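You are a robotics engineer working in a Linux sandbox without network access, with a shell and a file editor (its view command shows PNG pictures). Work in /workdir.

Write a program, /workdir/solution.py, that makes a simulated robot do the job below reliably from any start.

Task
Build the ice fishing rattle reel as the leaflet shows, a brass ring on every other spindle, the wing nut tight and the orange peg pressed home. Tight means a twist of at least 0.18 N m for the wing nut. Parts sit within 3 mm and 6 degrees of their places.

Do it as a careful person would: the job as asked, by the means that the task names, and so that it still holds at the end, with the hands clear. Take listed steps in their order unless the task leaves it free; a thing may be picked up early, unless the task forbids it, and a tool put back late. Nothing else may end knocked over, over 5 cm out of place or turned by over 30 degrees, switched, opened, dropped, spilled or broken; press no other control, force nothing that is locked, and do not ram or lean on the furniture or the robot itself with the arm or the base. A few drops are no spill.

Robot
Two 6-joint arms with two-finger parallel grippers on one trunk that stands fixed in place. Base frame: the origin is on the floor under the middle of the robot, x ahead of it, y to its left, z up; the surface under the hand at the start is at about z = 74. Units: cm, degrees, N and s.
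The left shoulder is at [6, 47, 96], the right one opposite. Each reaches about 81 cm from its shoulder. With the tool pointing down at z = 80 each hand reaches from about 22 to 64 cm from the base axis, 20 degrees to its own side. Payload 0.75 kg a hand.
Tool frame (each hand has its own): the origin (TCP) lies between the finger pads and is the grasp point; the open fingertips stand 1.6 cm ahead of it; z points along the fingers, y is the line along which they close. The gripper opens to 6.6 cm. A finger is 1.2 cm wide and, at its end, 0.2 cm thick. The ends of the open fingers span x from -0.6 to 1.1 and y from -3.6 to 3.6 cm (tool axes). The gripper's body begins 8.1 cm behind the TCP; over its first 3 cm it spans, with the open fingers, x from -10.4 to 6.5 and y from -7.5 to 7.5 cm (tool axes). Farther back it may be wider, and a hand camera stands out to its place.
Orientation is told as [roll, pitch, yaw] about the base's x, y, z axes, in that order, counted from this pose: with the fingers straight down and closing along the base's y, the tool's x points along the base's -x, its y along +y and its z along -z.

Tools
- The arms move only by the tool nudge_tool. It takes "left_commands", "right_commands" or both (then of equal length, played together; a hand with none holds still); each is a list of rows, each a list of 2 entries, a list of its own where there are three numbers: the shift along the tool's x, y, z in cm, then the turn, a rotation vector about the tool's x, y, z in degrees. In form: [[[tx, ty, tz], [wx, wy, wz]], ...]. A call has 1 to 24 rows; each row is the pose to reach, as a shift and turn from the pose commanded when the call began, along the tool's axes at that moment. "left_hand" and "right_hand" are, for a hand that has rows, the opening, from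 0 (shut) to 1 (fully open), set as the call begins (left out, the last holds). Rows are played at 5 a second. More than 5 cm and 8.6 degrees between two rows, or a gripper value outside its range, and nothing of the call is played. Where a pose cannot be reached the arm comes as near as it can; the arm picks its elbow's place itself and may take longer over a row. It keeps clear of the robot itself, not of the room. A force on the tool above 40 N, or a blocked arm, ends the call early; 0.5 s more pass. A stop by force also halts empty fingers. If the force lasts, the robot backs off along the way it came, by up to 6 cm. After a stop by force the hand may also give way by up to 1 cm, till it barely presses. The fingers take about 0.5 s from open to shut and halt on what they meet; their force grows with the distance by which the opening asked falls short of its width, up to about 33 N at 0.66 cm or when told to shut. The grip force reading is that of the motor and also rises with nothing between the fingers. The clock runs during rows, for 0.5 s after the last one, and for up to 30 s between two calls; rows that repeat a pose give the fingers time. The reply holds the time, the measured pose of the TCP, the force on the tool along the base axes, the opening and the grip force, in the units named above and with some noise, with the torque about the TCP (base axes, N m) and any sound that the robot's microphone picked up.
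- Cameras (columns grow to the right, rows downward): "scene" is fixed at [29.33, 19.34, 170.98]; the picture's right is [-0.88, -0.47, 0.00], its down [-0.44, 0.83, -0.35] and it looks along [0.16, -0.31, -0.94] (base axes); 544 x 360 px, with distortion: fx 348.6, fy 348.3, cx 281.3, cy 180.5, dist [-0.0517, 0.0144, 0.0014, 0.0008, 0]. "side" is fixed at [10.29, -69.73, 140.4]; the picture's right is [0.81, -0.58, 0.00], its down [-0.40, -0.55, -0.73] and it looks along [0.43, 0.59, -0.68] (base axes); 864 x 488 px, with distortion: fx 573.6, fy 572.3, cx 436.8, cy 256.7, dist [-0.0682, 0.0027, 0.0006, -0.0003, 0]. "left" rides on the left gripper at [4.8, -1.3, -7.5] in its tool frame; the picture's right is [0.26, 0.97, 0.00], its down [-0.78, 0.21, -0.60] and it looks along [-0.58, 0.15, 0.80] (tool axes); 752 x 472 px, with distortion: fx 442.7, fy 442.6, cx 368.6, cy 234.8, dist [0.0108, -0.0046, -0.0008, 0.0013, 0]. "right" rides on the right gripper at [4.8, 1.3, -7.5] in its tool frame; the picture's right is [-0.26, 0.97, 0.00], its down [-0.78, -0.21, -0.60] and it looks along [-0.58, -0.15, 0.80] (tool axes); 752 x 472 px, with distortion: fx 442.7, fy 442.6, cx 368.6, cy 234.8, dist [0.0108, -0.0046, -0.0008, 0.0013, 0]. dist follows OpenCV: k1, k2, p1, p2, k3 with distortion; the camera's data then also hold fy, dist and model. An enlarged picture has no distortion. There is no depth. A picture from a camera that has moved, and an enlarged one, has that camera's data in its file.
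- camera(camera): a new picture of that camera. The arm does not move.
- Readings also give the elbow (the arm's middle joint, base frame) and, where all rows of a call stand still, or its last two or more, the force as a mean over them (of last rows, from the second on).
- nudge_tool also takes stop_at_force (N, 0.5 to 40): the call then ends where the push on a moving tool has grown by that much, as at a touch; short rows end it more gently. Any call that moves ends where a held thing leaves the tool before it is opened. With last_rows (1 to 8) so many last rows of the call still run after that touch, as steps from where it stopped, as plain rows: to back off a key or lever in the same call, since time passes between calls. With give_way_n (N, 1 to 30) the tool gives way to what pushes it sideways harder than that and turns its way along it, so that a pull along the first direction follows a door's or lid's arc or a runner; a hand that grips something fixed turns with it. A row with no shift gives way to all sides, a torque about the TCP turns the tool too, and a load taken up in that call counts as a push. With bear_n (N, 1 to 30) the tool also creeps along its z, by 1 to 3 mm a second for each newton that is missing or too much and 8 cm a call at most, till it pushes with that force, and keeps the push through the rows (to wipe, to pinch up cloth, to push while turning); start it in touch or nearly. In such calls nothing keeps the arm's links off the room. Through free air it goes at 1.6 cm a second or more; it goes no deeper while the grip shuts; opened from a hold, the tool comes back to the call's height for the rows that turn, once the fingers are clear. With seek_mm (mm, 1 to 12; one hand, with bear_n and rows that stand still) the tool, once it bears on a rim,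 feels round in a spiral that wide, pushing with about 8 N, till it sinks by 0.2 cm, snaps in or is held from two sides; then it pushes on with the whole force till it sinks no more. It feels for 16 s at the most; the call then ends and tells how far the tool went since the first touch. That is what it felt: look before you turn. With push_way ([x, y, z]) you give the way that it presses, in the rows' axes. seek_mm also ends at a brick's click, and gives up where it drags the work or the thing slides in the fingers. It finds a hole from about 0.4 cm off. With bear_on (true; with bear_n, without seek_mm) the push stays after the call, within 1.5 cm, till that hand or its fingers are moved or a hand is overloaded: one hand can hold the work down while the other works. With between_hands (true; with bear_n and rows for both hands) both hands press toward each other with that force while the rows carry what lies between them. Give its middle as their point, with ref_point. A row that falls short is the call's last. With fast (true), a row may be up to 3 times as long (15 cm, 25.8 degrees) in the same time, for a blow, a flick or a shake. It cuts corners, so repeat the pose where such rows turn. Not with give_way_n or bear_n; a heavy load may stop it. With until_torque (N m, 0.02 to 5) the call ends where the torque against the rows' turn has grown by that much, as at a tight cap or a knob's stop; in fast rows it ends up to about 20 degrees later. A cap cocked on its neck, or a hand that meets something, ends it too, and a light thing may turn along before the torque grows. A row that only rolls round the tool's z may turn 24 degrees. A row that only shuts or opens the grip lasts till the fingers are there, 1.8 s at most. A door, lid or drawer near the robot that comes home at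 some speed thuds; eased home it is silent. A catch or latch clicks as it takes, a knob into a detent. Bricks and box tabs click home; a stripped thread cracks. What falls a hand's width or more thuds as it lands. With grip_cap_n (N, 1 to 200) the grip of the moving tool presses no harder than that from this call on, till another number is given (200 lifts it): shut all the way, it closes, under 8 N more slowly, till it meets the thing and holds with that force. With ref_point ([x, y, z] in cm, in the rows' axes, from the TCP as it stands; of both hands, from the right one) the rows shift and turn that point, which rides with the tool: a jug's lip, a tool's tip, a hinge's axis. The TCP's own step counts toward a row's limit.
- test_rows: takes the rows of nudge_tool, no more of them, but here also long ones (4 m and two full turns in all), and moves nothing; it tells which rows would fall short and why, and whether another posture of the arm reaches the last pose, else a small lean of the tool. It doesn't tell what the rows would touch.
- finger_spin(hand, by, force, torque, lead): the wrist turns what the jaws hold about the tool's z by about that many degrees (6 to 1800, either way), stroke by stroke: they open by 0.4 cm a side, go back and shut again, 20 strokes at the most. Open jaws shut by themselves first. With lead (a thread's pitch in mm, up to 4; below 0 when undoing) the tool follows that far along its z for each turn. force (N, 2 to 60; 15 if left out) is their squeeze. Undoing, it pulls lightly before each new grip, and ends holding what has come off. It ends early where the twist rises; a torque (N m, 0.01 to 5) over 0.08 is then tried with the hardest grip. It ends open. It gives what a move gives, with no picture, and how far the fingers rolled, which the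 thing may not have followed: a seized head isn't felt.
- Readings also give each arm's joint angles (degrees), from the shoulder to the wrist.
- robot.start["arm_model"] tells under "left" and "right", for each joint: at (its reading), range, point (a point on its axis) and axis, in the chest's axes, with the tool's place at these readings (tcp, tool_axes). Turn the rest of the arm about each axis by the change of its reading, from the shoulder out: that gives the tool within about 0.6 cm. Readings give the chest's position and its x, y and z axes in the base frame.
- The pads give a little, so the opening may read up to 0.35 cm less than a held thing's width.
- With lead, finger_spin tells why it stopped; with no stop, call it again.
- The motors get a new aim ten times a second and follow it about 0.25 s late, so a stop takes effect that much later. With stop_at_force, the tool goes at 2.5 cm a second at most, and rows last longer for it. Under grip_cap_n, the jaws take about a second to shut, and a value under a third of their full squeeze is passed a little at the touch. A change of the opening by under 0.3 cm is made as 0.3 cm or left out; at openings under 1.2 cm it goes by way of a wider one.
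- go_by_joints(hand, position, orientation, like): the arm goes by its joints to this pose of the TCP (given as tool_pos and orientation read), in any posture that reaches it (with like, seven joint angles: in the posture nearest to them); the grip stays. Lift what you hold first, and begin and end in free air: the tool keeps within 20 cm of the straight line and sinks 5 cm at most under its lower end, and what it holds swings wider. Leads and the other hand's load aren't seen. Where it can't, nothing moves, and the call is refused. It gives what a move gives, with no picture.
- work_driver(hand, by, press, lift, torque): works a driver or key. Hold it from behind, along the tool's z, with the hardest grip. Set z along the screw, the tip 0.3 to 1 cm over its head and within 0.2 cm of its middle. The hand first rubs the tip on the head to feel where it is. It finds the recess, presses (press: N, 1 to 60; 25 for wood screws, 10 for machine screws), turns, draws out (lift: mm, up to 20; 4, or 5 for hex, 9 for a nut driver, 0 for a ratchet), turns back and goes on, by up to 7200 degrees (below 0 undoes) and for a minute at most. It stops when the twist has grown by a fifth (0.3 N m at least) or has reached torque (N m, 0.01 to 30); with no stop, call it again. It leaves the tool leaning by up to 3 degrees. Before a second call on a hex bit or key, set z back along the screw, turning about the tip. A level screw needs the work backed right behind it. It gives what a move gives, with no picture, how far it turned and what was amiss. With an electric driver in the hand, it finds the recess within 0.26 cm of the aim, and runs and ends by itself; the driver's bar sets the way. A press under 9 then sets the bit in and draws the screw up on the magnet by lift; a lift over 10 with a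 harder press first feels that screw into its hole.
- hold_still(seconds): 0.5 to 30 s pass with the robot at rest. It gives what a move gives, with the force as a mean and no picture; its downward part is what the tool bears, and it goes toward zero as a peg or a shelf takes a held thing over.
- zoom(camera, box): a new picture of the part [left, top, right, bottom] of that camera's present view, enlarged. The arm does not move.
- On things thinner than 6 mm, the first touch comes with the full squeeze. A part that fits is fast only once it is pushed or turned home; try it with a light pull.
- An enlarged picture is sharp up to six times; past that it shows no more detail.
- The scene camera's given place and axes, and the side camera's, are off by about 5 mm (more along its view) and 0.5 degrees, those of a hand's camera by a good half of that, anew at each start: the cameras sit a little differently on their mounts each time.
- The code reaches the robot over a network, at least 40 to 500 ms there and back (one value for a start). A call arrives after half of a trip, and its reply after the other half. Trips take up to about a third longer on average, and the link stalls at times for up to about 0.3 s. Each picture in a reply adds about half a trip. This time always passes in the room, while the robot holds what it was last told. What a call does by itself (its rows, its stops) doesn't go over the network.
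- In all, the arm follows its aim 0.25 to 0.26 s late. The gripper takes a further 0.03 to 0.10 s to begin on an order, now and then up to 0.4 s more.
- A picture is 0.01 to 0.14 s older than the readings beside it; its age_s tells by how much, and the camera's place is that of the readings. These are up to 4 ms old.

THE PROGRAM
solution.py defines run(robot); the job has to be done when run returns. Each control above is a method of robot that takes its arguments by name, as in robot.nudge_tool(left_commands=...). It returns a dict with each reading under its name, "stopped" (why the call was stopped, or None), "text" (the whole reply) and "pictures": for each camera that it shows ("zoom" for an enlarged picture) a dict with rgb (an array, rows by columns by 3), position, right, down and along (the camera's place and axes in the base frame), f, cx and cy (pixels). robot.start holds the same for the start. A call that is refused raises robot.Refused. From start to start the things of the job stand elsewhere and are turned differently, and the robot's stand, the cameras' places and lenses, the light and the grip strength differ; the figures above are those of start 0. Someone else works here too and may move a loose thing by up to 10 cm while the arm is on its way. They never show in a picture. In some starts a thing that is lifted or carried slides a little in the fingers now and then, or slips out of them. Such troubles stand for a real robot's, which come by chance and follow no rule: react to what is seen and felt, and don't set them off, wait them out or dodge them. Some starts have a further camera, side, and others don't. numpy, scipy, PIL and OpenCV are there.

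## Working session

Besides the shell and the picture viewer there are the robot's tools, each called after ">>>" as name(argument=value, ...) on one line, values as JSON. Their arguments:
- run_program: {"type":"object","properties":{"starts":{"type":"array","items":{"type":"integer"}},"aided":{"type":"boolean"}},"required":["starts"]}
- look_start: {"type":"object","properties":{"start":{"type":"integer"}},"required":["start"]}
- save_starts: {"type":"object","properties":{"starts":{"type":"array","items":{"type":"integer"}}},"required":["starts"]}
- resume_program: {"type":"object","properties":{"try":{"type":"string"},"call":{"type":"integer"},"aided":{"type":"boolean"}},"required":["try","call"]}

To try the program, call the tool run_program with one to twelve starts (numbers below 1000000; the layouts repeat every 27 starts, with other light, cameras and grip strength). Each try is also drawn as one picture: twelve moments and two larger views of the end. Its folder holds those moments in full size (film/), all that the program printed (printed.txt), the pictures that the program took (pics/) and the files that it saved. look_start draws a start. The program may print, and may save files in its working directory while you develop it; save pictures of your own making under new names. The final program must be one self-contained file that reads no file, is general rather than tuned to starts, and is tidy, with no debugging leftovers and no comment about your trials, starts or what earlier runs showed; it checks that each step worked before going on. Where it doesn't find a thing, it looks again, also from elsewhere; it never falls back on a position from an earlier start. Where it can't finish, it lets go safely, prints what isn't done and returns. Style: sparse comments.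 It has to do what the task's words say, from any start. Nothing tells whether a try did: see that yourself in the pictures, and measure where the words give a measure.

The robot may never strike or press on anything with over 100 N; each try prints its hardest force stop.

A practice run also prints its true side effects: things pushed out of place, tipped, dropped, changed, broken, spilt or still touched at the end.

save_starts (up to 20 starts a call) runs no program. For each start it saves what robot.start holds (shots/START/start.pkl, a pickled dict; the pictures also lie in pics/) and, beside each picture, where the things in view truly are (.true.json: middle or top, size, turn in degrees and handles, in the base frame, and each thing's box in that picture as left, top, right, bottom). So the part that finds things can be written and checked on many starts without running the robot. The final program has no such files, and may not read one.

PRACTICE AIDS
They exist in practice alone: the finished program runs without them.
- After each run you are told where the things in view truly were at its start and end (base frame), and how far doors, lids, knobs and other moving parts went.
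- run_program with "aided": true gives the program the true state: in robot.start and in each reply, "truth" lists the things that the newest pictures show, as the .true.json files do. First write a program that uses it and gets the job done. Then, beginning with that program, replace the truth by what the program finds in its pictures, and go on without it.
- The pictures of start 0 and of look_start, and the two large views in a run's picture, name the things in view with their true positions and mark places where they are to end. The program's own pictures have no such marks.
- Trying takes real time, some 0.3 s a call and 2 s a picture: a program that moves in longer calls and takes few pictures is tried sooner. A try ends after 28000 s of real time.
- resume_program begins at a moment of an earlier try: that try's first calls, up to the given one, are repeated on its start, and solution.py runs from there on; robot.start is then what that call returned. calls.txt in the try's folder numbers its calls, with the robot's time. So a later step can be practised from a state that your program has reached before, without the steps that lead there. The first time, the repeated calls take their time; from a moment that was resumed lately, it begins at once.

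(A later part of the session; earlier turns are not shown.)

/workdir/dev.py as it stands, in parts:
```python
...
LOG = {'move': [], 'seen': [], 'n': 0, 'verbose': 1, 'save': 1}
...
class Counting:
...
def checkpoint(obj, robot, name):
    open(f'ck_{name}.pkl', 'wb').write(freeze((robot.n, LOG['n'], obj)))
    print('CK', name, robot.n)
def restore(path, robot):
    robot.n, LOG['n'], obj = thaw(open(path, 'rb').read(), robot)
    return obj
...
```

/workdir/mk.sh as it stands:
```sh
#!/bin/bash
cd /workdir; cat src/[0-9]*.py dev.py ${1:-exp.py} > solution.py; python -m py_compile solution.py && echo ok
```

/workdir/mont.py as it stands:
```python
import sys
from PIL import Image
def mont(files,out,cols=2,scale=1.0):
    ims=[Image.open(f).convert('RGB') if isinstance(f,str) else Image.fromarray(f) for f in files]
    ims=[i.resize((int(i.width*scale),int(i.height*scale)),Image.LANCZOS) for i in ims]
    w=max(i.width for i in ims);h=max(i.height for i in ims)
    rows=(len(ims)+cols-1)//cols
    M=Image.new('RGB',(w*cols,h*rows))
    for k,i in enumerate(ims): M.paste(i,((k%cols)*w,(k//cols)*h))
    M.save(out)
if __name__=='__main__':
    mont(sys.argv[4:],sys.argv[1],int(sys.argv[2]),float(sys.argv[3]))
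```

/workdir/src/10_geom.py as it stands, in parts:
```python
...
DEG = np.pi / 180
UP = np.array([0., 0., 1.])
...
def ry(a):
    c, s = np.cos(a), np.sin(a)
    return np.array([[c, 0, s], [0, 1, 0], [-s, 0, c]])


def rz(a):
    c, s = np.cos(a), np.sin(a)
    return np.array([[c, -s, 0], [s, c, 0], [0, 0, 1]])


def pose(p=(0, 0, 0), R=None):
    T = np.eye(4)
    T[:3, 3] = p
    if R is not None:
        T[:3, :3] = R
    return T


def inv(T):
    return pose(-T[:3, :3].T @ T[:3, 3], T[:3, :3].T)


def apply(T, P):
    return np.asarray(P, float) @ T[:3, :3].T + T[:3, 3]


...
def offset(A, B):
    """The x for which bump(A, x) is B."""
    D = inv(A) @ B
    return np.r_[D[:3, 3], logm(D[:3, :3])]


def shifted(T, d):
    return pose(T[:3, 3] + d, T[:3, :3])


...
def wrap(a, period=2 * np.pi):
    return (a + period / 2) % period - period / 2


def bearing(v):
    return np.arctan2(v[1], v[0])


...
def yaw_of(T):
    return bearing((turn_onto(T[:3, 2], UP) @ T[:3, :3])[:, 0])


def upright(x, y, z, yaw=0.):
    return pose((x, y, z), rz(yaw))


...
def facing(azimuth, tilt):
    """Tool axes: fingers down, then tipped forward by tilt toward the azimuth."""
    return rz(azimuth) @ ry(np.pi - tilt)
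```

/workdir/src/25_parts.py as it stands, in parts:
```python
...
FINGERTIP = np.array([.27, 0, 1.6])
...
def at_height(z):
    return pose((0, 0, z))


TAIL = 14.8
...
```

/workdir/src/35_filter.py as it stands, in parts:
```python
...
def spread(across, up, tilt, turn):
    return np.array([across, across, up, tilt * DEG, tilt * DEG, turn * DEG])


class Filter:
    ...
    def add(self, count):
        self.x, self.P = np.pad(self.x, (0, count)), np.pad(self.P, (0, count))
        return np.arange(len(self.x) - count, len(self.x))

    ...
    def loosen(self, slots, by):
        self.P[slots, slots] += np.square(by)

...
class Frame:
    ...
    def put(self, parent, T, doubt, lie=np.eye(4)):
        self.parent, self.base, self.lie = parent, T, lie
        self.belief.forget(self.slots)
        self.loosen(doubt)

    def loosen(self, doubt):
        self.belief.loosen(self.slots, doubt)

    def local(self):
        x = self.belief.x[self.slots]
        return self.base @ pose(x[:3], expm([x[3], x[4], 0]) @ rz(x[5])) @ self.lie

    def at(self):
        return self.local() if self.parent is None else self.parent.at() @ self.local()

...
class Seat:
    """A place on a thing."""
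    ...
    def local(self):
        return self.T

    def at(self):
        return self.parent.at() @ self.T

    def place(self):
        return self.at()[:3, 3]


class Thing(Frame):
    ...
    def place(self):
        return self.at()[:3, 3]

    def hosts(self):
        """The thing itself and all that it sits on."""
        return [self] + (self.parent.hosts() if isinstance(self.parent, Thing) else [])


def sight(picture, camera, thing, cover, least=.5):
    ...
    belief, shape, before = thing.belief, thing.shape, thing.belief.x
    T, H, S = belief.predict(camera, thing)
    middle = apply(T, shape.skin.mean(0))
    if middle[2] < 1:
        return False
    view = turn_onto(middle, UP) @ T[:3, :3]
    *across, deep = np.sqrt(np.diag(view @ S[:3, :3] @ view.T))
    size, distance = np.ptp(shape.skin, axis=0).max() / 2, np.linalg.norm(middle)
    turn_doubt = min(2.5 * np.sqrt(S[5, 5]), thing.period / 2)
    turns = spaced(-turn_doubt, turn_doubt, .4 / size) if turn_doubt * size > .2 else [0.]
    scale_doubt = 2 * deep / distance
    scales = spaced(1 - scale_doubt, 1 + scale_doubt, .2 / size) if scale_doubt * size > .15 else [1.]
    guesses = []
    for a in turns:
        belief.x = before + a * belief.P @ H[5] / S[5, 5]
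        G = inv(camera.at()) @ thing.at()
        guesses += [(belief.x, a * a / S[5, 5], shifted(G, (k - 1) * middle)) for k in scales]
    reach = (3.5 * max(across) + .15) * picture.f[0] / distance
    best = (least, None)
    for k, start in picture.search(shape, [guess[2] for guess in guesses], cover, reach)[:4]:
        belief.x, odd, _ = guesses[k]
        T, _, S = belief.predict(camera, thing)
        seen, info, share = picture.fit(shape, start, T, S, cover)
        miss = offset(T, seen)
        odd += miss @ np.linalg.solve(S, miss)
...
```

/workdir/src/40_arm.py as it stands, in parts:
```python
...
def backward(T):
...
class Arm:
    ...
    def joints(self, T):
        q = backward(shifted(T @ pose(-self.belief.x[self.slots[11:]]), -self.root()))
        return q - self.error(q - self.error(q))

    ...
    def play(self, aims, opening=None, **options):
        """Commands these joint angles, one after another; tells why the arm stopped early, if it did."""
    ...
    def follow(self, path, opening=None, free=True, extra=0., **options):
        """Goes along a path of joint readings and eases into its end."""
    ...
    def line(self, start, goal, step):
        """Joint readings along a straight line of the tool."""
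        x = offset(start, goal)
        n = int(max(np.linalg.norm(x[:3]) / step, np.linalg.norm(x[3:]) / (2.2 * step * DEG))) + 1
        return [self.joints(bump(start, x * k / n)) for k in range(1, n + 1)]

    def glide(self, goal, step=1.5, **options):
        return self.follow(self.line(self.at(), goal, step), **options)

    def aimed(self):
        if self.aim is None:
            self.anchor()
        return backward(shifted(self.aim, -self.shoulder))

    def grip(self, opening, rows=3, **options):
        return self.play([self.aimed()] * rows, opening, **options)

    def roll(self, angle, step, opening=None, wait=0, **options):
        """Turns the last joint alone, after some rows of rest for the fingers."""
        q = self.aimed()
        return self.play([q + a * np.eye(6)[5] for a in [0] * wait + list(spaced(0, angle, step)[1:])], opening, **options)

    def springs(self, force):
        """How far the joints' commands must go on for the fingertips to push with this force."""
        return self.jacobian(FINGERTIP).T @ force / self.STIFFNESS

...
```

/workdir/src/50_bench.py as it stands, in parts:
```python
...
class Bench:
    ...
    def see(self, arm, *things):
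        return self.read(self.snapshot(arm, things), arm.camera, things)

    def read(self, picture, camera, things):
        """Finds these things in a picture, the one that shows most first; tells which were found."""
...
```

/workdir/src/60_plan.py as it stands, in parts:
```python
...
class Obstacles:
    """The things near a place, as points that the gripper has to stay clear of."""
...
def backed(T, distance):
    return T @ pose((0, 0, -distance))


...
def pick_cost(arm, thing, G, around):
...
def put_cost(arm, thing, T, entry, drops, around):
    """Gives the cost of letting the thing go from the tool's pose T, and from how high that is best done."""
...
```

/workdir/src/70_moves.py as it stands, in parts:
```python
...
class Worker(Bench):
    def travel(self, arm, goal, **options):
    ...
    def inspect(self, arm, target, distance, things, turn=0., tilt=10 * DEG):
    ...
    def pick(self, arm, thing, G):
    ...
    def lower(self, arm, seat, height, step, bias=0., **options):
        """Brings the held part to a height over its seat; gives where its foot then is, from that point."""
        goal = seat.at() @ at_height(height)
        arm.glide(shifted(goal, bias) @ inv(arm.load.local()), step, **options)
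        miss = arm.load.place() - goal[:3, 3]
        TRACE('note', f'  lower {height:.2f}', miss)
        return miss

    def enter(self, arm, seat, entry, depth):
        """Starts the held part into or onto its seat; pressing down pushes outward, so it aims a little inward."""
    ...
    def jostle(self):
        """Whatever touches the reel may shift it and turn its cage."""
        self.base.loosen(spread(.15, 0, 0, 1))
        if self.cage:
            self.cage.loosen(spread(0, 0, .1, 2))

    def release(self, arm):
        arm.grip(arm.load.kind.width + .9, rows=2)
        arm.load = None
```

View /workdir/v/lay.png

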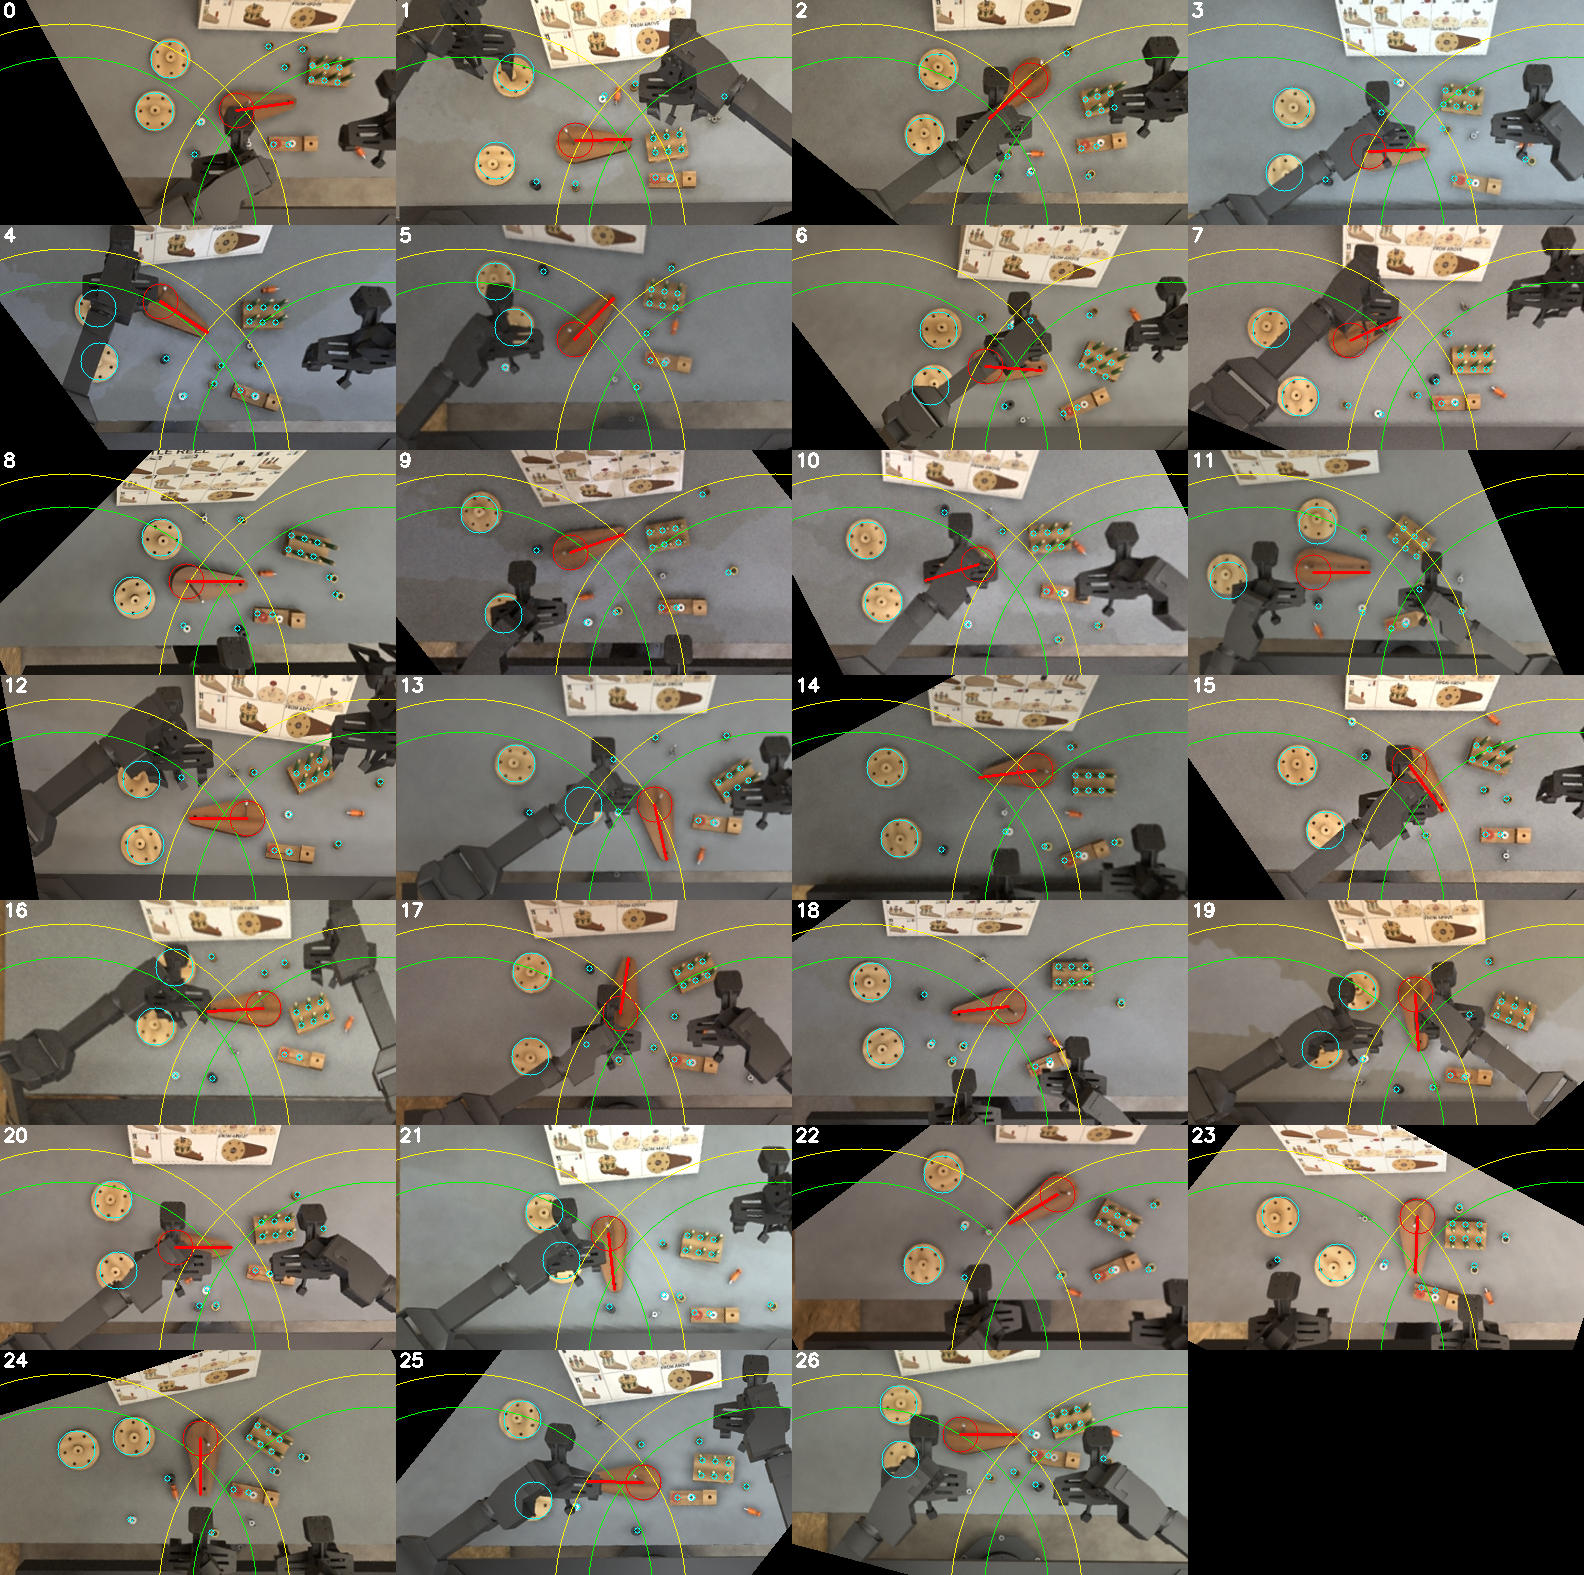

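View /workdir/start0/pics/000_side.png

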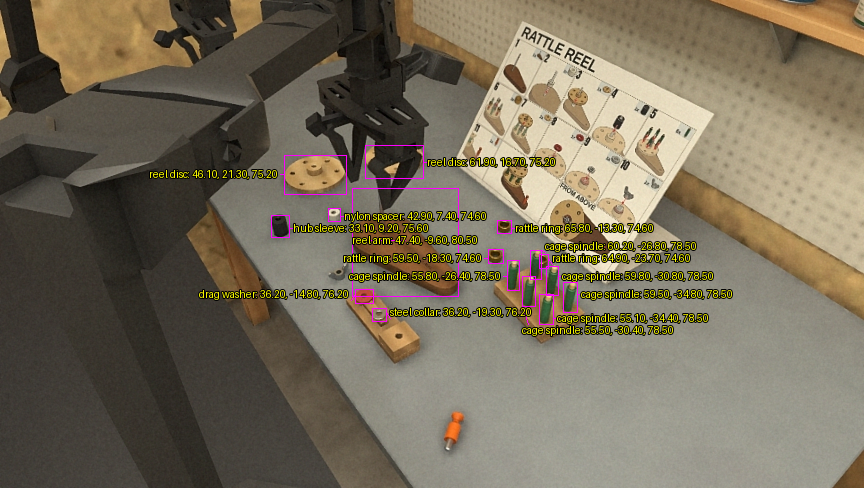

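```bash
cd /workdir && cat lay.py lib.py && cat runs/035_start0/printed.txt | tail -50; ls runs/035_start0 runs/009_start27; python - <<'E'
import json,glob
for f in sorted(glob.glob('shots/3/pics/*.true.json')):
    print(f)
    for t in json.load(open(f))['things']: print(t)
    break
E
```

```text
from lib import *
ims=[]
S=3.3
for n in range(27):
    st=pickle.load(open(f'shots/{n}/start.pkl','rb'));pic=Picture(st['pictures']['scene'])
    a,b=np.meshgrid(np.arange(68,-52,-1/S),np.arange(80,12,-1/S))
    P=np.stack([b,a,a*0+74],-1);uv=pic.pixel(apply(inv(pic.T),P));im=sample(pic.rgb,uv);im[~pic.shows(uv)]=0
    px=lambda p:(int((68-p[1])*S),int((80-p[0])*S))
    for sy in(47,-47):
        cv2.circle(im,px((6,sy)),int(57*S),(0,255,0),1);cv2.circle(im,px((6,sy)),int(67*S),(255,255,0),1)
    for t in truth(n):
        c=np.array(t['centre']);nm=t['name'].split()[1]
        if nm=='arm':
            h=heading(t['yaw']*DEG);c=c-5.85*h;cv2.circle(im,px(c),int(5.5*S),(255,0,0),1);cv2.line(im,px(c),px(c+17*h),(255,0,0),2)
        else: cv2.circle(im,px(c),int((6 if nm=='disc' else 1.1)*S),(0,255,255),1)
    cv2.putText(im,str(n),(3,16),0,.6,(255,255,255),2);ims.append(im)
ims.append(ims[0]*0)
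cv2.imwrite('v/lay.png',np.vstack([np.hstack(ims[i:i+4]) for i in range(0,28,4)])[...,::-1])
import glob,os,pickle,sys
sys.path.insert(0,'/workdir')
for _f in sorted(glob.glob('/workdir/src/[0-9]*.py'))+['/workdir/dev.py']: exec(compile(open(_f).read(),_f,'exec'))
from mont import mont
LOG['dir']='/workdir/v/see';os.makedirs(LOG['dir'],exist_ok=True)
def rect(pic,T,xr,yr,z=0,S=40,grid=1,plane='xy',gamma=1):
    a,b=np.meshgrid(np.arange(xr[0],xr[1],1/S),np.arange(yr[1],yr[0],-1/S))
    P=np.stack([a,b,a*0+z] if plane=='xy' else [a,a*0+z,b] if plane=='xz' else [a*0+z,a,b],-1)
    im=sample(pic.rgb,pic.pixel(apply(T,P)));im=(255*(im/255.)**gamma).astype('u1')
    for x in np.arange(np.ceil(xr[0]/grid)*grid,xr[1],grid):
        for y in np.arange(np.ceil(yr[0]/grid)*grid,yr[1],grid):
            cv2.circle(im,(int(round((x-xr[0])*S)),int(round((yr[1]-y)*S))),3 if abs(x)+abs(y)<1e-6 else 1,(0,255,255) if abs(x*y)>1e-6 else (255,0,255),-1)
    return im
def mkpic(s):
    T=s['T'];return Picture(dict(rgb=s['rgb'],f=s['f'][0],fy=s['f'][1],cx=s['centre'][0],cy=s['centre'][1],position=T[:3,3],right=T[:3,0],down=T[:3,1],along=T[:3,2]))
0 turn q6 99.4 lag 0.8 w 1.54 ax [-0.    0.02 13.14] Fz 14.8 Mz 0.07 
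     land [-0.13  0.18  0.16]
1 press q6 -80.4 lag -0.1 w 1.54 ax [-0.2  -0.26 13.17] Fz 15.6 Mz -0.02 
1 turn q6 99.4 lag 0.6 w 1.54 ax [ 0.26  0.28 13.06] Fz 18.5 Mz 0.04 
     land [-0.19  0.    0.24]
2 press q6 -80.6 lag -0.1 w 1.51 ax [-0.03 -0.18 13.15] Fz 17.0 Mz 0.03 
2 turn q6 98.8 lag 0.7 w 1.51 ax [ 0.1   0.15 13.08] Fz 18.0 Mz 0.01 
  nut [-0.01 -0.   12.65] [ 0.11 -0.29] wings 88 base [46.25 -6.56 74.  ] -89.7
     land [-0.15 -0.07 -0.87]
     land [0.13 0.16 0.58]
     land [ 0.03 -0.08 -0.19]
3 press q6 -78.7 lag -0.1 w 1.6 ax [ 0.09  0.02 12.78] Fz 15.1 Mz 0.0 
3 turn q6 99.4 lag 0.5 w 1.6 ax [-0.01  0.12 12.71] Fz 12.5 Mz 0.02 
     land [ 0.09 -0.09  0.63]
     land [0.03 0.01 0.11]
4 press q6 -80.8 lag 0.1 w 1.54 ax [ 0.07 -0.03 12.89] Fz 16.6 Mz 0.01 
4 turn q6 99.6 lag 0.5 w 1.54 ax [ 0.05  0.14 12.82] Fz 16.5 Mz 0.03 
     land [0.04 0.16 0.09]
5 press q6 -80.2 lag -0.1 w 1.54 ax [-0.13 -0.17 12.9 ] Fz 16.7 Mz 0.02 
5 turn q6 99.2 lag 0.5 w 1.54 ax [ 0.2   0.26 12.8 ] Fz 16.3 Mz 0.05 
  nut [ 0.01 -0.02 12.49] [ 0.65 -0.17] wings 88 base [46.24 -6.49 74.  ] -89.8
     land [-0.11 -0.22  0.11]
6 press q6 -79.5 lag 0.1 w 1.6 ax [ 0.2   0.02 12.58] Fz 13.2 Mz 0.02 
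6 turn q6 99.6 lag 0.5 w 1.6 ax [ 0.    0.03 12.5 ] Fz 13.5 Mz 0.04 
     land [ 0.02  0.13 -0.12]
7 press q6 -80.1 lag -0.1 w 1.62 ax [-0.11 -0.18 12.39] Fz 15.6 Mz -0.03 
7 turn q6 99.2 lag 0.5 w 1.62 ax [ 0.17  0.23 12.33] Fz 16.5 Mz 0.05 
     land [0.01 0.02 0.18]
8 press q6 -81.1 lag -0.1 w 1.51 ax [-0.01 -0.12 12.83] Fz 16.2 Mz 0.01 
8 turn q6 99.6 lag 0.3 w 1.51 ax [-0.    0.07 12.74] Fz 17.3 Mz 0.07 
  nut [-0.01  0.02 12.33] [0.48 0.15] wings 88 base [46.13 -6.41 74.  ] -89.9
     land [-0.04  0.16 -0.35]
     land [ 0.05 -0.14  0.25]
9 press q6 -77.9 lag 0.1 w 1.57 ax [ 0.19  0.07 12.55] Fz 14.9 Mz 0.0 
9 turn q6 99.8 lag 0.3 w 1.57 ax [-0.02  0.09 12.5 ] Fz 15.1 Mz 0.02 
     land [-0.12 -0.15 -0.26]
10 press q6 -80.2 lag -0.1 w 1.65 ax [ 0.08 -0.01 12.16] Fz 12.2 Mz 0.0 
10 turn q6 99.6 lag 0.4 w 1.65 ax [ 0.05  0.15 12.09] Fz 14.8 Mz 0.03 
     land [-0.    0.11 -0.39]
     land [0.03 0.03 0.04]
11 press q6 -80.1 lag -0.3 w 1.57 ax [ 0.03 -0.04 12.41] Fz 16.3 Mz -0.02 
11 turn q6 79.3 lag 99.0 w 1.57 ax [ 0.03  0.16 12.27] Fz 4.8 Mz -0.13 stopped in row 15 (right hand): the torque grew by the amoun
  nut [-0.01  0.02 12.15] [0.3  0.59] wings -75 base [46.1 -6.4 74. ] -89.0
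CK g 331
     land [ 0.06 -0.1   0.63]
     land [ 0.02 -0.04 -0.1 ]
press q6 -116.0 lag 0.1 w 1.65 ax [ 0.1   0.04 12.01] Fz 37.6 Mz 0.03 
q6 -115.9 lag -0.0 1.65 -0.06
  [65] seen disc share 0.74 odd 24.6 [0.79 0.96 0.01] [-0.02  0.06  2.32]
  nut [-0.02  0.02 12.16] [-0.13  0.14] wings -90 base [46.51 -5.23 74.  ] -89.0
runs/009_start27:
calls.txt
film
film.png
pics
printed.txt
solution.py
survey.pkl

runs/035_start0:
calls.txt
ck_g.pkl
film
film.png
log.pkl
pics
pre065.pkl
printed.txt
see056.jpg
see057.jpg
see058.jpg
see059.jpg
see060.jpg
see061.jpg
see062.jpg
see063.jpg
see064.jpg
see065.jpg
solution.py
shots/3/pics/000_left.true.json
{'name': 'reel arm', 'centre': [34.4, 7.4, 80.5], 'size': [22.7, 11.0, 13.0], 'yaw': -88.0, 'tilt': 0, 'foot_top_z': [74.0, 87.0], 'box': [178, -8, 547, 126]}
{'name': 'nylon spacer', 'centre': [55.2, 4.8, 74.6], 'size': [2.2, 2.2, 1.2], 'yaw': -142.0, 'tilt': 0, 'foot_top_z': [74.0, 75.2], 'box': [260, 241, 287, 268]}
{'name': 'reel disc', 'centre': [27.7, 38.8, 75.2], 'size': [12.0, 12.0, 2.4], 'yaw': 9.0, 'tilt': 0, 'foot_top_z': [74.0, 76.4], 'box': [750, 54, 757, 110]}
{'name': 'reel disc', 'centre': [47.7, 36.6, 75.2], 'size': [12.0, 12.0, 2.4], 'yaw': -122.0, 'tilt': 0, 'foot_top_z': [74.0, 76.4], 'box': [584, 208, 716, 317]}
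{'name': 'hub sleeve', 'centre': [25.6, 26.4, 75.6], 'size': [2.6, 2.6, 3.2], 'yaw': 149.0, 'tilt': 0, 'foot_top_z': [74.0, 77.1]}
{'name': 'cage spindle', 'centre': [48.2, -9.4, 78.5], 'size': [1.4, 1.4, 6.4], 'yaw': -97.0, 'tilt': 0, 'foot_top_z': [75.3, 81.7]}
{'name': 'cage spindle', 'centre': [52.6, -9.9, 78.5], 'size': [1.4, 1.4, 6.4], 'yaw': -97.0, 'tilt': 0, 'foot_top_z': [75.3, 81.7]}
{'name': 'cage spindle', 'centre': [47.7, -13.4, 78.5], 'size': [1.4, 1.4, 6.4], 'yaw': -97.0, 'tilt': 0, 'foot_top_z': [75.3, 81.7]}
{'name': 'cage spindle', 'centre': [52.1, -13.9, 78.5], 'size': [1.4, 1.4, 6.4], 'yaw': -97.0, 'tilt': 0, 'foot_top_z': [75.3, 81.7]}
{'name': 'cage spindle', 'centre': [47.3, -17.4, 78.5], 'size': [1.4, 1.4, 6.4], 'yaw': -97.0, 'tilt': 0, 'foot_top_z': [75.3, 81.7]}
{'name': 'cage spindle', 'centre': [51.7, -17.9, 78.5], 'size': [1.4, 1.4, 6.4], 'yaw': -97.0, 'tilt': 0, 'foot_top_z': [75.3, 81.7]}
{'name': 'rattle ring', 'centre': [41.1, -9.2, 74.6], 'size': [2.3, 2.3, 1.2], 'yaw': -51.0, 'tilt': 0, 'foot_top_z': [74.0, 75.2], 'box': [71, 26, 117, 67]}
{'name': 'rattle ring', 'centre': [31.7, -34.2, 74.6], 'size': [2.3, 2.3, 1.2], 'yaw': 173.0, 'tilt': 0, 'foot_top_z': [74.0, 75.2]}
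{'name': 'rattle ring', 'centre': [46.0, 9.4, 74.6], 'size': [2.3, 2.3, 1.2], 'yaw': -170.0, 'tilt': 0, 'foot_top_z': [74.0, 75.2], 'box': [334, 162, 365, 195]}
{'name': 'drag washer', 'centre': [25.9, -12.8, 76.2], 'size': [2.8, 2.8, 0.4], 'yaw': -100.0, 'tilt': 0, 'foot_top_z': [76.0, 76.4]}
{'name': 'steel collar', 'centre': [25.1, -17.3, 76.2], 'size': [2.2, 2.2, 0.5], 'yaw': -100.0, 'tilt': 0, 'foot_top_z': [76.0, 76.5]}
```

```bash
cd /workdir && cp exp.py exp_nut2.py && cat > exp.py <<'E'
def run(robot):
    try: job(Counting(robot))
    except Trouble as e: print('TROUBLE',e)
    finally: pickle.dump(LOG,open('log.pkl','wb'))
def job(robot):
    b,th,seat=restore('/workdir/runs/035_start0/ck_g.pkl',robot);L,R=b.arms;base=b.base;arm=R
    nut=th['nut'][0];d2=th['disc'][1]
    def state(tag):
        r=R.reply;lag=(backward(shifted(R.aim,-R.shoulder))[5]-R.q[5])/DEG if R.aim is not None else 99
        print(tag,'q6 %.1f lag %.1f'%(R.q[5]/DEG,lag),'w',R.width,'ax',apply(inv(base.at()),apply(R.at(),[0,0,1.6])),'Fz',r['right_wrist_force'][2],'Mz',r['right_ft_torque'][2],(r['stopped'] or '')[:60],*[l for l in r['text'].split('\n') if 'sound' in l or 'heard' in l])
    def look(held=False):
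        b.jostle();base.loosen(spread(.2,0,0,5));b.cage.loosen(spread(0,0,0,6));nut.loosen(spread(.02,.15,1,8) if not held else spread(.1,.2,3,3));b.see(R,d2,nut,base)
        N=inv(base.at())@nut.at()
        print('  nut',N[:3,3],N[:2,2]/DEG,'yaw on base',round(yaw_of(N)/DEG),'wings',round(wrap(yaw_of(nut.at())-bearing(R.at()[:3,1]),np.pi)/DEG),'base',base.place(),round(yaw_of(base.at())/DEG,1))
        return N
    bias=np.zeros(3)
    def regrip():
        p=apply(base.at(),(nut.local()[2,3]+.35)*UP)
        for attempt in range(3):
            goal=pose(p+bias+1.6*UP,facing(yaw_of(nut.at()),0))
            q=R.joints(goal);q[5]=wrap(q[5]+75*DEG,np.pi)-75*DEG;hi=R.joints(shifted(R.at(q),UP))
            R.follow([np.r_[hi[:5],R.q[5]],hi]+R.line(R.at(hi),R.at(q),.4),opening=5.6)
            miss=apply(R.at(),[0,0,1.6])-p;bias[:]-=.5*miss
            print('     land',miss)
            if abs(miss[2])<.3 and np.linalg.norm(miss[:2])<.35: break
    print('yaw on base',round(yaw_of(nut.local())/DEG))
    regrip()
    q=R.aimed();dq=R.springs(-11*UP)
    R.play([q]*4+[q+dq/2,q+dq],0);state('press')
    for k in range(26):
        stop=R.roll(4*DEG,1*DEG);state(k)
        if stop: break
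        if k%6==5:
            nut.loosen(spread(0,0,0,15));look()
    print(R.reply['text'])
    R.roll(-2*DEG,2*DEG);R.play([R.aimed()-dq/2,R.aimed()-dq]);R.grip(6.6);nut.loosen(spread(0,0,0,30));look()
E
./mk.sh
```

```text
ok
```

>>> resume_program(try="035_start0", call=331)

```text
start 0: the program ran to its end; ended at 748 s after 38 calls; force stops 0; side effects: none; picture: runs/036_start0/film.png
truly, at the start (base frame, cm): reel arm middle [47.4, -9.6, 80.5], turned -82.0 degrees; nylon spacer middle [42.9, 7.4, 74.6], turned 10.0 degrees; reel disc middle [46.1, 21.3, 75.2], turned -91.0 degrees; reel disc middle [61.9, 16.7, 75.2], turned 3.0 degrees; hub sleeve middle [33.1, 9.2, 75.6], turned -179.0 degrees; cage spindle middle [55.8, -26.4, 78.5], turned -95.0 degrees; cage spindle middle [60.2, -26.8, 78.5], turned -95.0 degrees; cage spindle middle [55.5, -30.4, 78.5], turned -95.0 degrees; cage spindle middle [59.8, -30.8, 78.5], turned -95.0 degrees; cage spindle middle [55.1, -34.4, 78.5], turned -95.0 degrees; cage spindle middle [59.5, -34.8, 78.5], turned -95.0 degrees; rattle ring middle [59.5, -18.3, 74.6], turned 106.0 degrees; rattle ring middle [65.8, -13.3, 74.6], turned -169.0 degrees; rattle ring middle [64.9, -23.7, 74.6], turned 8.0 degrees; drag washer middle [36.2, -14.8, 76.2], turned -91.0 degrees; steel collar middle [36.2, -19.3, 76.2], turned -91.0 degrees
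truly, at the end (base frame, cm): reel arm middle [45.8, -12.5, 80.5], turned -96.0 degrees; reel disc middle [46.5, -6.7, 78.4], turned -44.0 degrees; reel disc middle [46.5, -6.8, 84.0], turned 16.0 degrees; cage spindle middle [49.6, -9.8, 80.5], turned -31.0 degrees; cage spindle middle [50.7, -5.6, 80.5], turned -88.0 degrees; cage spindle middle [47.6, -2.5, 80.5], turned -30.0 degrees; cage spindle middle [43.3, -3.7, 80.5], turned -90.0 degrees; cage spindle middle [42.3, -8.0, 80.5], turned -56.0 degrees; cage spindle middle [45.4, -11.1, 80.5], turned -77.0 degrees; rattle ring middle [49.7, -9.7, 78.8], turned -163.0 degrees; rattle ring middle [42.4, -8.1, 78.8], turned -13.0 degrees; drag washer middle [46.5, -6.8, 85.3], turned -116.0 degrees; steel collar middle [46.5, -6.8, 85.8], turned -130.0 degrees; wing nut middle [46.5, -6.7, 87.1], turned -79.0 degrees; line guide peg middle [33.9, -40.5, 74.8], turned 137.0 degrees; parts board middle [36.2, -19.8, 75.4], turned -91.0 degrees
q6 -80.6 lag 1.0 w 1.6 ax [ 0.05 -0.09 12.21] Fz 19.4 Mz 0.19 
9 q6 -76.5 lag 0.9 w 1.62 ax [ 0.03 -0.1  12.18] Fz 19.9 Mz 0.11 
10 q6 -72.4 lag 0.8 w 1.62 ax [ 0.03 -0.09 12.12] Fz 21.1 Mz 0.06 
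11 q6 -69.2 lag 1.6 w 1.62 ax [ 0.01 -0.1  12.12] Fz 19.3 Mz 0.2 
  [66] seen reel arm share 0.69 odd 1.3 [-0.02 -0.    0.  ] [-0.   -0.02 -0.12]
  nut [-0.02  0.01 12.12] [-0.15 -0.43] yaw on base 57 wings -51 base [46.18 -6.37 74.  ] -81.7
12 q6 -65.4 lag 1.8 w 1.62 ax [-0.01 -0.08 12.11] Fz 20.3 Mz 0.23 
13 q6 -61.5 lag 1.9 w 1.62 ax [-0.02 -0.08 12.11] Fz 19.9 Mz 0.24 
14 q6 -57.6 lag 2.0 w 1.62 ax [-0.02 -0.07 12.11] Fz 20.0 Mz 0.25 
15 q6 -53.6 lag 2.0 w 1.62 ax [-0.03 -0.06 12.1 ] Fz 17.7 Mz 0.25 
16 q6 -49.9 lag 2.3 w 1.62 ax [-0.03 -0.06 12.11] Fz 18.2 Mz 0.31 
17 q6 -46.0 lag 2.4 w 1.62 ax [-0.03 -0.05 12.1 ] Fz 19.5 Mz 0.33 
  nut [-0.01  0.01 12.1 ] [-0.29 -0.32] yaw on base 44 wings -50 base [46.17 -6.39 74.  ] -90.9
18 q6 -42.2 lag 2.6 w 1.62 ax [-0.03 -0.02 12.1 ] Fz 18.4 Mz 0.35 
19 q6 -38.6 lag 3.0 w 1.62 ax [-0.03 -0.02 12.1 ] Fz 16.3 Mz 0.42 
20 q6 -34.4 lag 2.9 w 1.62 ax [-0.04 -0.01 12.1 ] Fz 16.9 Mz 0.41 
21 q6 -30.8 lag 3.2 w 1.62 ax [-0.03 -0.01 12.1 ] Fz 17.0 Mz 0.42 
22 q6 -27.0 lag 3.4 w 1.62 ax [-0.04  0.01 12.09] Fz 19.2 Mz 0.49 
23 q6 -23.2 lag 3.6 w 1.62 ax [-0.02  0.01 12.09] Fz 17.8 Mz 0.5 
  nut [-0.01  0.01 12.09] [-0.37 -0.12] yaw on base 7 wings -50 base [46.16 -6.41 74.  ] -76.3
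24 q6 -19.5 lag 4.0 w 1.62 ax [-0.08  0.02 12.08] Fz 16.8 Mz 0.53 
25 q6 -15.0 lag 3.5 w 1.62 ax [ 0.01  0.01 12.1 ] Fz 19.5 Mz 0.5 
t: 744.5
left_tool_pos: [27.53, 51.84, 102.12]
left_orientation: [-1.6, -1.6, 22.1]
left_wrist_force: [-0.4, 0.5, 0.1]
left_ft_torque: [0.01, 0.01, 0.02]
left_width: 6.61
left_gripper_force: 0.1
left_joint angles: [-13.9, -27.2, 0.0, 123.5, 1.4, 81.9, 7.9]
left_elbow: [-2.22, 45.0, 125.4]
right_tool_pos: [46.58, -6.06, 87.75]
right_orientation: [-0.8, -1.3, 60.5]
right_wrist_force: [6.3, 3.7, 19.5]
right_ft_torque: [-0.18, 0.08, 0.5]
right_width: 1.62
right_gripper_force: 32.9
right_joint angles: [45.4, 51.7, 0.0, 42.6, -0.4, 84.3, -15.1]
right_elbow: [25.1, -27.6, 109.88]
right joints allow a turn about the tool's z of: [180.0, -160.0]
chest position: [-0.03, 0.03, 96.01]
chest axes: [[1.0, 0.0, 0.0002], [0.0, 1.0, -0.0001], [-0.0002, 0.0001, 1.0]]
  [69] seen reel arm share 0.67 odd 1.8 [-0.01  0.01  0.  ] [-0.01 -0.01 -0.23]
  nut [-0.01  0.01 12.11] [-0.16 -0.01] yaw on base 9 wings -50 base [46.05 -6.59 73.99] -88.2
```

```bash
cd /workdir && head -22 runs/036_start0/printed.txt
```

```text
yaw on base 72
     land [ 0.09 -0.16  0.35]
     land [ 0.05 -0.2  -0.31]
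     land [0.13 0.03 0.26]
press q6 -115.5 lag -0.0 w 1.48 ax [ 0.1   0.07 12.61] Fz 23.2 Mz 0.01 
0 q6 -112.5 lag 0.9 w 1.51 ax [ 0.09  0.07 12.58] Fz 22.5 Mz 0.09 
1 q6 -107.9 lag 0.4 w 1.54 ax [ 0.09  0.08 12.46] Fz 23.8 Mz 0.03 
2 q6 -104.2 lag 0.6 w 1.54 ax [ 0.08  0.06 12.42] Fz 21.2 Mz 0.02 
3 q6 -100.1 lag 0.6 w 1.54 ax [ 0.06  0.05 12.38] Fz 22.9 Mz 0.04 
4 q6 -96.6 lag 1.0 w 1.54 ax [ 0.06  0.03 12.34] Fz 18.7 Mz 0.12 
5 q6 -93.0 lag 1.4 w 1.57 ax [ 0.05  0.02 12.3 ] Fz 20.0 Mz 0.17 
  nut [-0.01  0.01 12.13] [-0.02 -0.33] yaw on base 66 wings -71 base [46.2  -6.36 74.  ] -86.3
6 q6 -89.0 lag 1.4 w 1.57 ax [ 0.07 -0.08 12.28] Fz 21.5 Mz 0.19 
7 q6 -84.9 lag 1.3 w 1.57 ax [ 0.06 -0.09 12.25] Fz 17.9 Mz 0.16 
8 q6 -80.6 lag 1.0 w 1.6 ax [ 0.05 -0.09 12.21] Fz 19.4 Mz 0.19 
9 q6 -76.5 lag 0.9 w 1.62 ax [ 0.03 -0.1  12.18] Fz 19.9 Mz 0.11 
10 q6 -72.4 lag 0.8 w 1.62 ax [ 0.03 -0.09 12.12] Fz 21.1 Mz 0.06 
11 q6 -69.2 lag 1.6 w 1.62 ax [ 0.01 -0.1  12.12] Fz 19.3 Mz 0.2 
  [66] seen reel arm share 0.69 odd 1.3 [-0.02 -0.    0.  ] [-0.   -0.02 -0.12]
  nut [-0.02  0.01 12.12] [-0.15 -0.43] yaw on base 57 wings -51 base [46.18 -6.37 74.  ] -81.7
12 q6 -65.4 lag 1.8 w 1.62 ax [-0.01 -0.08 12.11] Fz 20.3 Mz 0.23 
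13 q6 -61.5 lag 1.9 w 1.62 ax [-0.02 -0.08 12.11] Fz 19.9 Mz 0.24 
```

```bash
cd /workdir
python - <<'E'
import re
s=open('src/35_filter.py').read()
s=s.replace("""    turn_doubt = min(2.5 * np.sqrt(S[5, 5]), thing.period / 2)
""","""    spin = np.r_[0, 0, 0, thing.lie[2, :3]]
    turn_doubt = min(2.5 * np.sqrt(spin @ S @ spin), np.pi if thing.lying() else thing.period / 2)
""")
s=s.replace("""        belief.x = before + a * belief.P @ H[5] / S[5, 5]
""","""        belief.x = before + a * belief.P @ H.T @ spin / (spin @ S @ spin)
""")
s=s.replace("a * a / S[5, 5]","a * a / (spin @ S @ spin)")
s=s.replace("""    def hosts(self):""","""    def lying(self):
        return self.lie[2, 2] < .5

    def hosts(self):""")
open('src/35_filter.py','w').write(s)
E
cat > exp.py <<'E'
def run(robot):
    try: job(Counting(robot))
    except Trouble as e: print('TROUBLE',e)
    finally: pickle.dump(LOG,open('log.pkl','wb'))
def job(robot):
    b,th,seat=restore('/workdir/runs/035_start0/ck_g.pkl',robot);L,R=b.arms;base=b.base;arm=R
    LOG['verbose']=1.3
    def state(tag):
        r=R.reply
        print(tag,'w',R.width,'tip',apply(inv(seat.at()),apply(R.at(),FINGERTIP)),'F',r['right_wrist_force'],(r['stopped'] or '')[:60],*[l for l in r['text'].split('\n') if 'sound' in l or 'heard' in l or 'click' in l])
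    peg=b.add('peg',None,np.eye(4),np.zeros(6))
    peg.put(None,upright(33.9,-40.5,74.8,37*DEG),spread(.5,.02,.1,8),pose(R=ry(np.pi/2))@at_height(-2.6))
    print(b.inspect(R,apply(base.at(),[11,0,2]),24,[base],turn=0),base.place(),yaw_of(base.at())/DEG)
    print(b.inspect(R,peg.place(),20,[peg]),peg.at())
    goal=base.at()@pose((TAIL,0,.6))
    here,there=Obstacles(b,peg.place(),[peg]),Obstacles(b,goal[:3,3],[peg])
    best=[]
    for flip in (0,1):
      for t in np.arange(25,80,10)*DEG:
        Rg=facing(np.pi*flip,t*(1-2*flip))
        G=pose(np.array([.8-.12-.5*np.cos(t),0,2.4])-Rg@FINGERTIP,Rg)
        c=pick_cost(R,peg,G,here)
        puts=[(put_cost(R,peg,goal@pose(R=rz(j*np.pi/12))@G,1.4,[0],there)[0],j) for j in range(24)]
        print(flip,round(t/DEG),round(c,2),np.round(min(puts),2))
        best.append((c+min(puts)[0]+2*(t-45*DEG)**2,len(best),G,min(puts)[1]))
    c,_,G,j=min(best)
    if c==np.inf: return
    b.pick(R,peg,G)
    seat=Seat(base,pose((TAIL,0,.6),rz(j*np.pi/12)))
    b.travel(R,seat.at()@at_height(3.9)@inv(peg.local()))
    peg.loosen(spread(.1,.1,4,0));print(b.see(R,peg,base))
    b.lower(R,seat,3.4,.5);print(b.see(R,peg,base))
    checkpoint((b,th,seat,peg),robot,'h')
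    print(b.enter(R,seat,1.4,.85));state('in')
    peg.loosen(spread(.1,.1,4,0));b.see(R,peg,base);print(offset(seat.at(),peg.at()))
    q=R.aimed()
    for f in (4,8,12,16,20,24):
        stop=R.play([q+R.springs(-f*UP)]*3);state(f)
        peg.loosen(spread(.1,.1,4,0));b.see(R,peg,base);print(offset(seat.at(),peg.at()))
        if stop: break
    R.play([q]*2)
    b.release(R);R.glide(backed(R.at(),5));peg.put(base,seat.local(),spread(.1,.4,4,0));b.see(R,peg,base);print(offset(seat.at(),peg.at()))
E
./mk.sh
```

```text
ok
```

>>> resume_program(try="035_start0", call=331)

```text
start 0: the program ran to its end; ended at 739 s after 32 calls; force stops 1, the hardest at 47 N; side effects: none; picture: runs/037_start0/film.png
truly, at the start (base frame, cm): reel arm middle [47.4, -9.6, 80.5], turned -82.0 degrees; nylon spacer middle [42.9, 7.4, 74.6], turned 10.0 degrees; reel disc middle [46.1, 21.3, 75.2], turned -91.0 degrees; reel disc middle [61.9, 16.7, 75.2], turned 3.0 degrees; hub sleeve middle [33.1, 9.2, 75.6], turned -179.0 degrees; cage spindle middle [55.8, -26.4, 78.5], turned -95.0 degrees; cage spindle middle [60.2, -26.8, 78.5], turned -95.0 degrees; cage spindle middle [55.5, -30.4, 78.5], turned -95.0 degrees; cage spindle middle [59.8, -30.8, 78.5], turned -95.0 degrees; cage spindle middle [55.1, -34.4, 78.5], turned -95.0 degrees; cage spindle middle [59.5, -34.8, 78.5], turned -95.0 degrees; rattle ring middle [59.5, -18.3, 74.6], turned 106.0 degrees; rattle ring middle [65.8, -13.3, 74.6], turned -169.0 degrees; rattle ring middle [64.9, -23.7, 74.6], turned 8.0 degrees; drag washer middle [36.2, -14.8, 76.2], turned -91.0 degrees; steel collar middle [36.2, -19.3, 76.2], turned -91.0 degrees
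truly, at the end (base frame, cm): reel arm middle [46.3, -12.3, 80.5], turned -92.0 degrees; nylon spacer middle [46.6, -6.5, 76.6], turned -77.0 degrees; reel disc middle [46.6, -6.5, 78.4], turned -39.0 degrees; reel disc middle [46.6, -6.5, 84.0], turned 21.0 degrees; hub sleeve middle [46.6, -6.4, 81.2], turned 175.0 degrees; cage spindle middle [50.0, -9.3, 80.5], turned -26.0 degrees; cage spindle middle [47.3, -2.2, 80.5], turned -25.0 degrees; cage spindle middle [43.2, -3.8, 80.5], turned -85.0 degrees; cage spindle middle [42.5, -8.1, 80.5], turned -51.0 degrees; cage spindle middle [45.9, -10.9, 80.5], turned -71.0 degrees; rattle ring middle [50.0, -9.2, 78.8], turned -159.0 degrees; rattle ring middle [47.3, -2.3, 78.8], turned 162.0 degrees; rattle ring middle [42.6, -8.1, 78.8], turned -8.0 degrees; drag washer middle [46.6, -6.5, 85.4], turned -111.0 degrees; steel collar middle [46.6, -6.5, 85.8], turned -124.0 degrees; wing nut middle [46.6, -6.4, 87.1], turned -19.0 degrees
.  ]
0 45 2.06 [ 0.8 15. ]
0 55 0.01 [ 1.13 13.  ]
0 65 0.01 [ 2.36 13.  ]
0 75 0.01 [inf  0.]
1 25 inf [ 0.08 17.  ]
1 35 inf [ 0.19 15.  ]
1 45 inf [ 0.44 13.  ]
1 55 inf [inf  0.]
1 65 inf [inf  0.]
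1 75 3.63 [inf  0.]
  [67] seen peg share 0.89 odd 2.9 [-0.05 -0.02  0.04] [-0.01  0.16 -0.03]
  gripped peg 1.46 [ 0.09 -0.03 -0.  ]
  [68] seen peg share 0.85 odd 0.1 [-0.06  0.01  0.01] [ 0.09 -0.13  0.  ]
  [68] seen reel arm share 0.86 odd 0.2 [ 0.01  0.03 -0.  ] [ 0.03 -0.   -0.04]
[True, True]
  lower 3.40 [-0.01 -0.04  0.13]
  [69] seen peg share 0.87 odd 0.0 [-0.  0. -0.] [-0.02 -0.04  0.  ]
  [69] seen reel arm share 0.91 odd 0.3 [-0.    0.01  0.  ] [0.01 0.01 0.01]
[True, True]
CK h 345
  lower 1.90 [-0.07 -0.06  0.07]
  lower 0.55 [-0.01 -0.1   0.26]
True
in w 1.46 tip [0.25 0.01 3.21] F [-4.6, -3.0, 6.2] 
  [70] seen peg share 0.82 odd 0.0 [ 0.01 -0.01  0.01] [-0.26 -0.1   0.  ]
  [70] seen reel arm share 0.82 odd 0.1 [-0.  0. -0.] [ 0.01  0.02 -0.01]
[ 0.03 -0.01  0.79  0.   -0.01 -0.  ]
4 w 1.46 tip [ 0.28 -0.02  2.83] F [-5.1, -4.5, 14.1] 
  [71] seen peg share 0.84 odd 0.0 [0.01 0.   0.  ] [-0.   -0.18 -0.  ]
  [71] seen reel arm share 0.82 odd 9.1 [ 0.01  0.04 -0.01] [-0.01  0.04  0.08]
[ 0.   -0.06  0.45  0.    0.01 -0.  ]
8 w 1.46 tip [0.31 0.   2.4 ] F [-5.4, -2.9, 20.9]  heard: snap
  [72] seen peg share 0.82 odd 0.0 [ 0.01 -0.    0.  ] [ 0.19 -0.32 -0.  ]
  [72] seen reel arm share 0.83 odd 4.4 [ 0.    0.02 -0.01] [-0.    0.03  0.06]
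[-0.01 -0.06  0.04 -0.    0.02  0.  ]
12 w 1.46 tip [ 0.2  -0.02  2.17] F [-7.0, -2.3, 28.6] 
  [73] seen peg share 0.84 odd 3.0 [0.06 0.   0.16] [ 0.16 -1.96 -0.  ]
  [73] seen reel arm share 0.65 odd 11.7 [ 0.    0.03 -0.01] [-0.01  0.05  0.11]
[-0.08 -0.1  -0.02 -0.01  0.    0.01]
16 w 1.46 tip [ 0.21 -0.02  1.84] F [-6.4, -0.9, 33.5] 
  [74] seen peg share 0.85 odd 11.1 [0.05 0.01 0.34] [ 0.31 -1.43 -0.01]
  [74] seen reel arm share 0.78 odd 5.1 [ 0.    0.02 -0.01] [0.   0.05 0.08]
[-0.04 -0.07 -0.04 -0.01 -0.    0.01]
20 w 1.46 tip [0.23 0.02 1.89] F [-1.9, -0.9, 2.2] stopped in row 3 (right hand): the force on the tool passed 
  [75] seen peg share 0.83 odd 0.2 [ 0.04 -0.    0.03] [-0.21 -0.95  0.01]
  [75] seen reel arm share 0.76 odd 0.7 [-0.01 -0.    0.  ] [0.01 0.01 0.04]
[-0.   -0.04  0.01 -0.01 -0.02  0.01]
  [76] seen peg share 0.81 odd 2.0 [-0.02 -0.11  0.14] [-0.65 -2.99  0.  ]
  [76] seen reel arm share 0.51 odd 0.6 [ 0.   -0.01  0.  ] [0.   0.02 0.04]
[-0.02 -0.11  0.14 -0.01 -0.05  0.  ]
```

```bash
cd /workdir && head -9 runs/037_start0/printed.txt && python mont.py v/a.jpg 3 0.7 runs/037_start0/see0{65,67,68,70,72,76}.jpg
```

```text
  [65] seen reel arm share 0.89 odd 7.1 [-0.06  0.04  0.01] [ 0.01  0.02 -0.05]
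[True] [46.11 -6.38 74.  ] -93.11984349439398
  [66] seen peg share 0.82 odd 1.6 [-0.01  0.17 -0.34] [-4.35 -0.    0.  ]
[True] [[  0.    -0.61   0.79  31.36]
 [  0.     0.79   0.61 -41.96]
 [ -1.    -0.     0.    74.8 ]
 [  0.     0.     0.     1.  ]]
0 25 inf [ 0.29 11.  ]
0 35 inf [ 0.59 15.  ]
```

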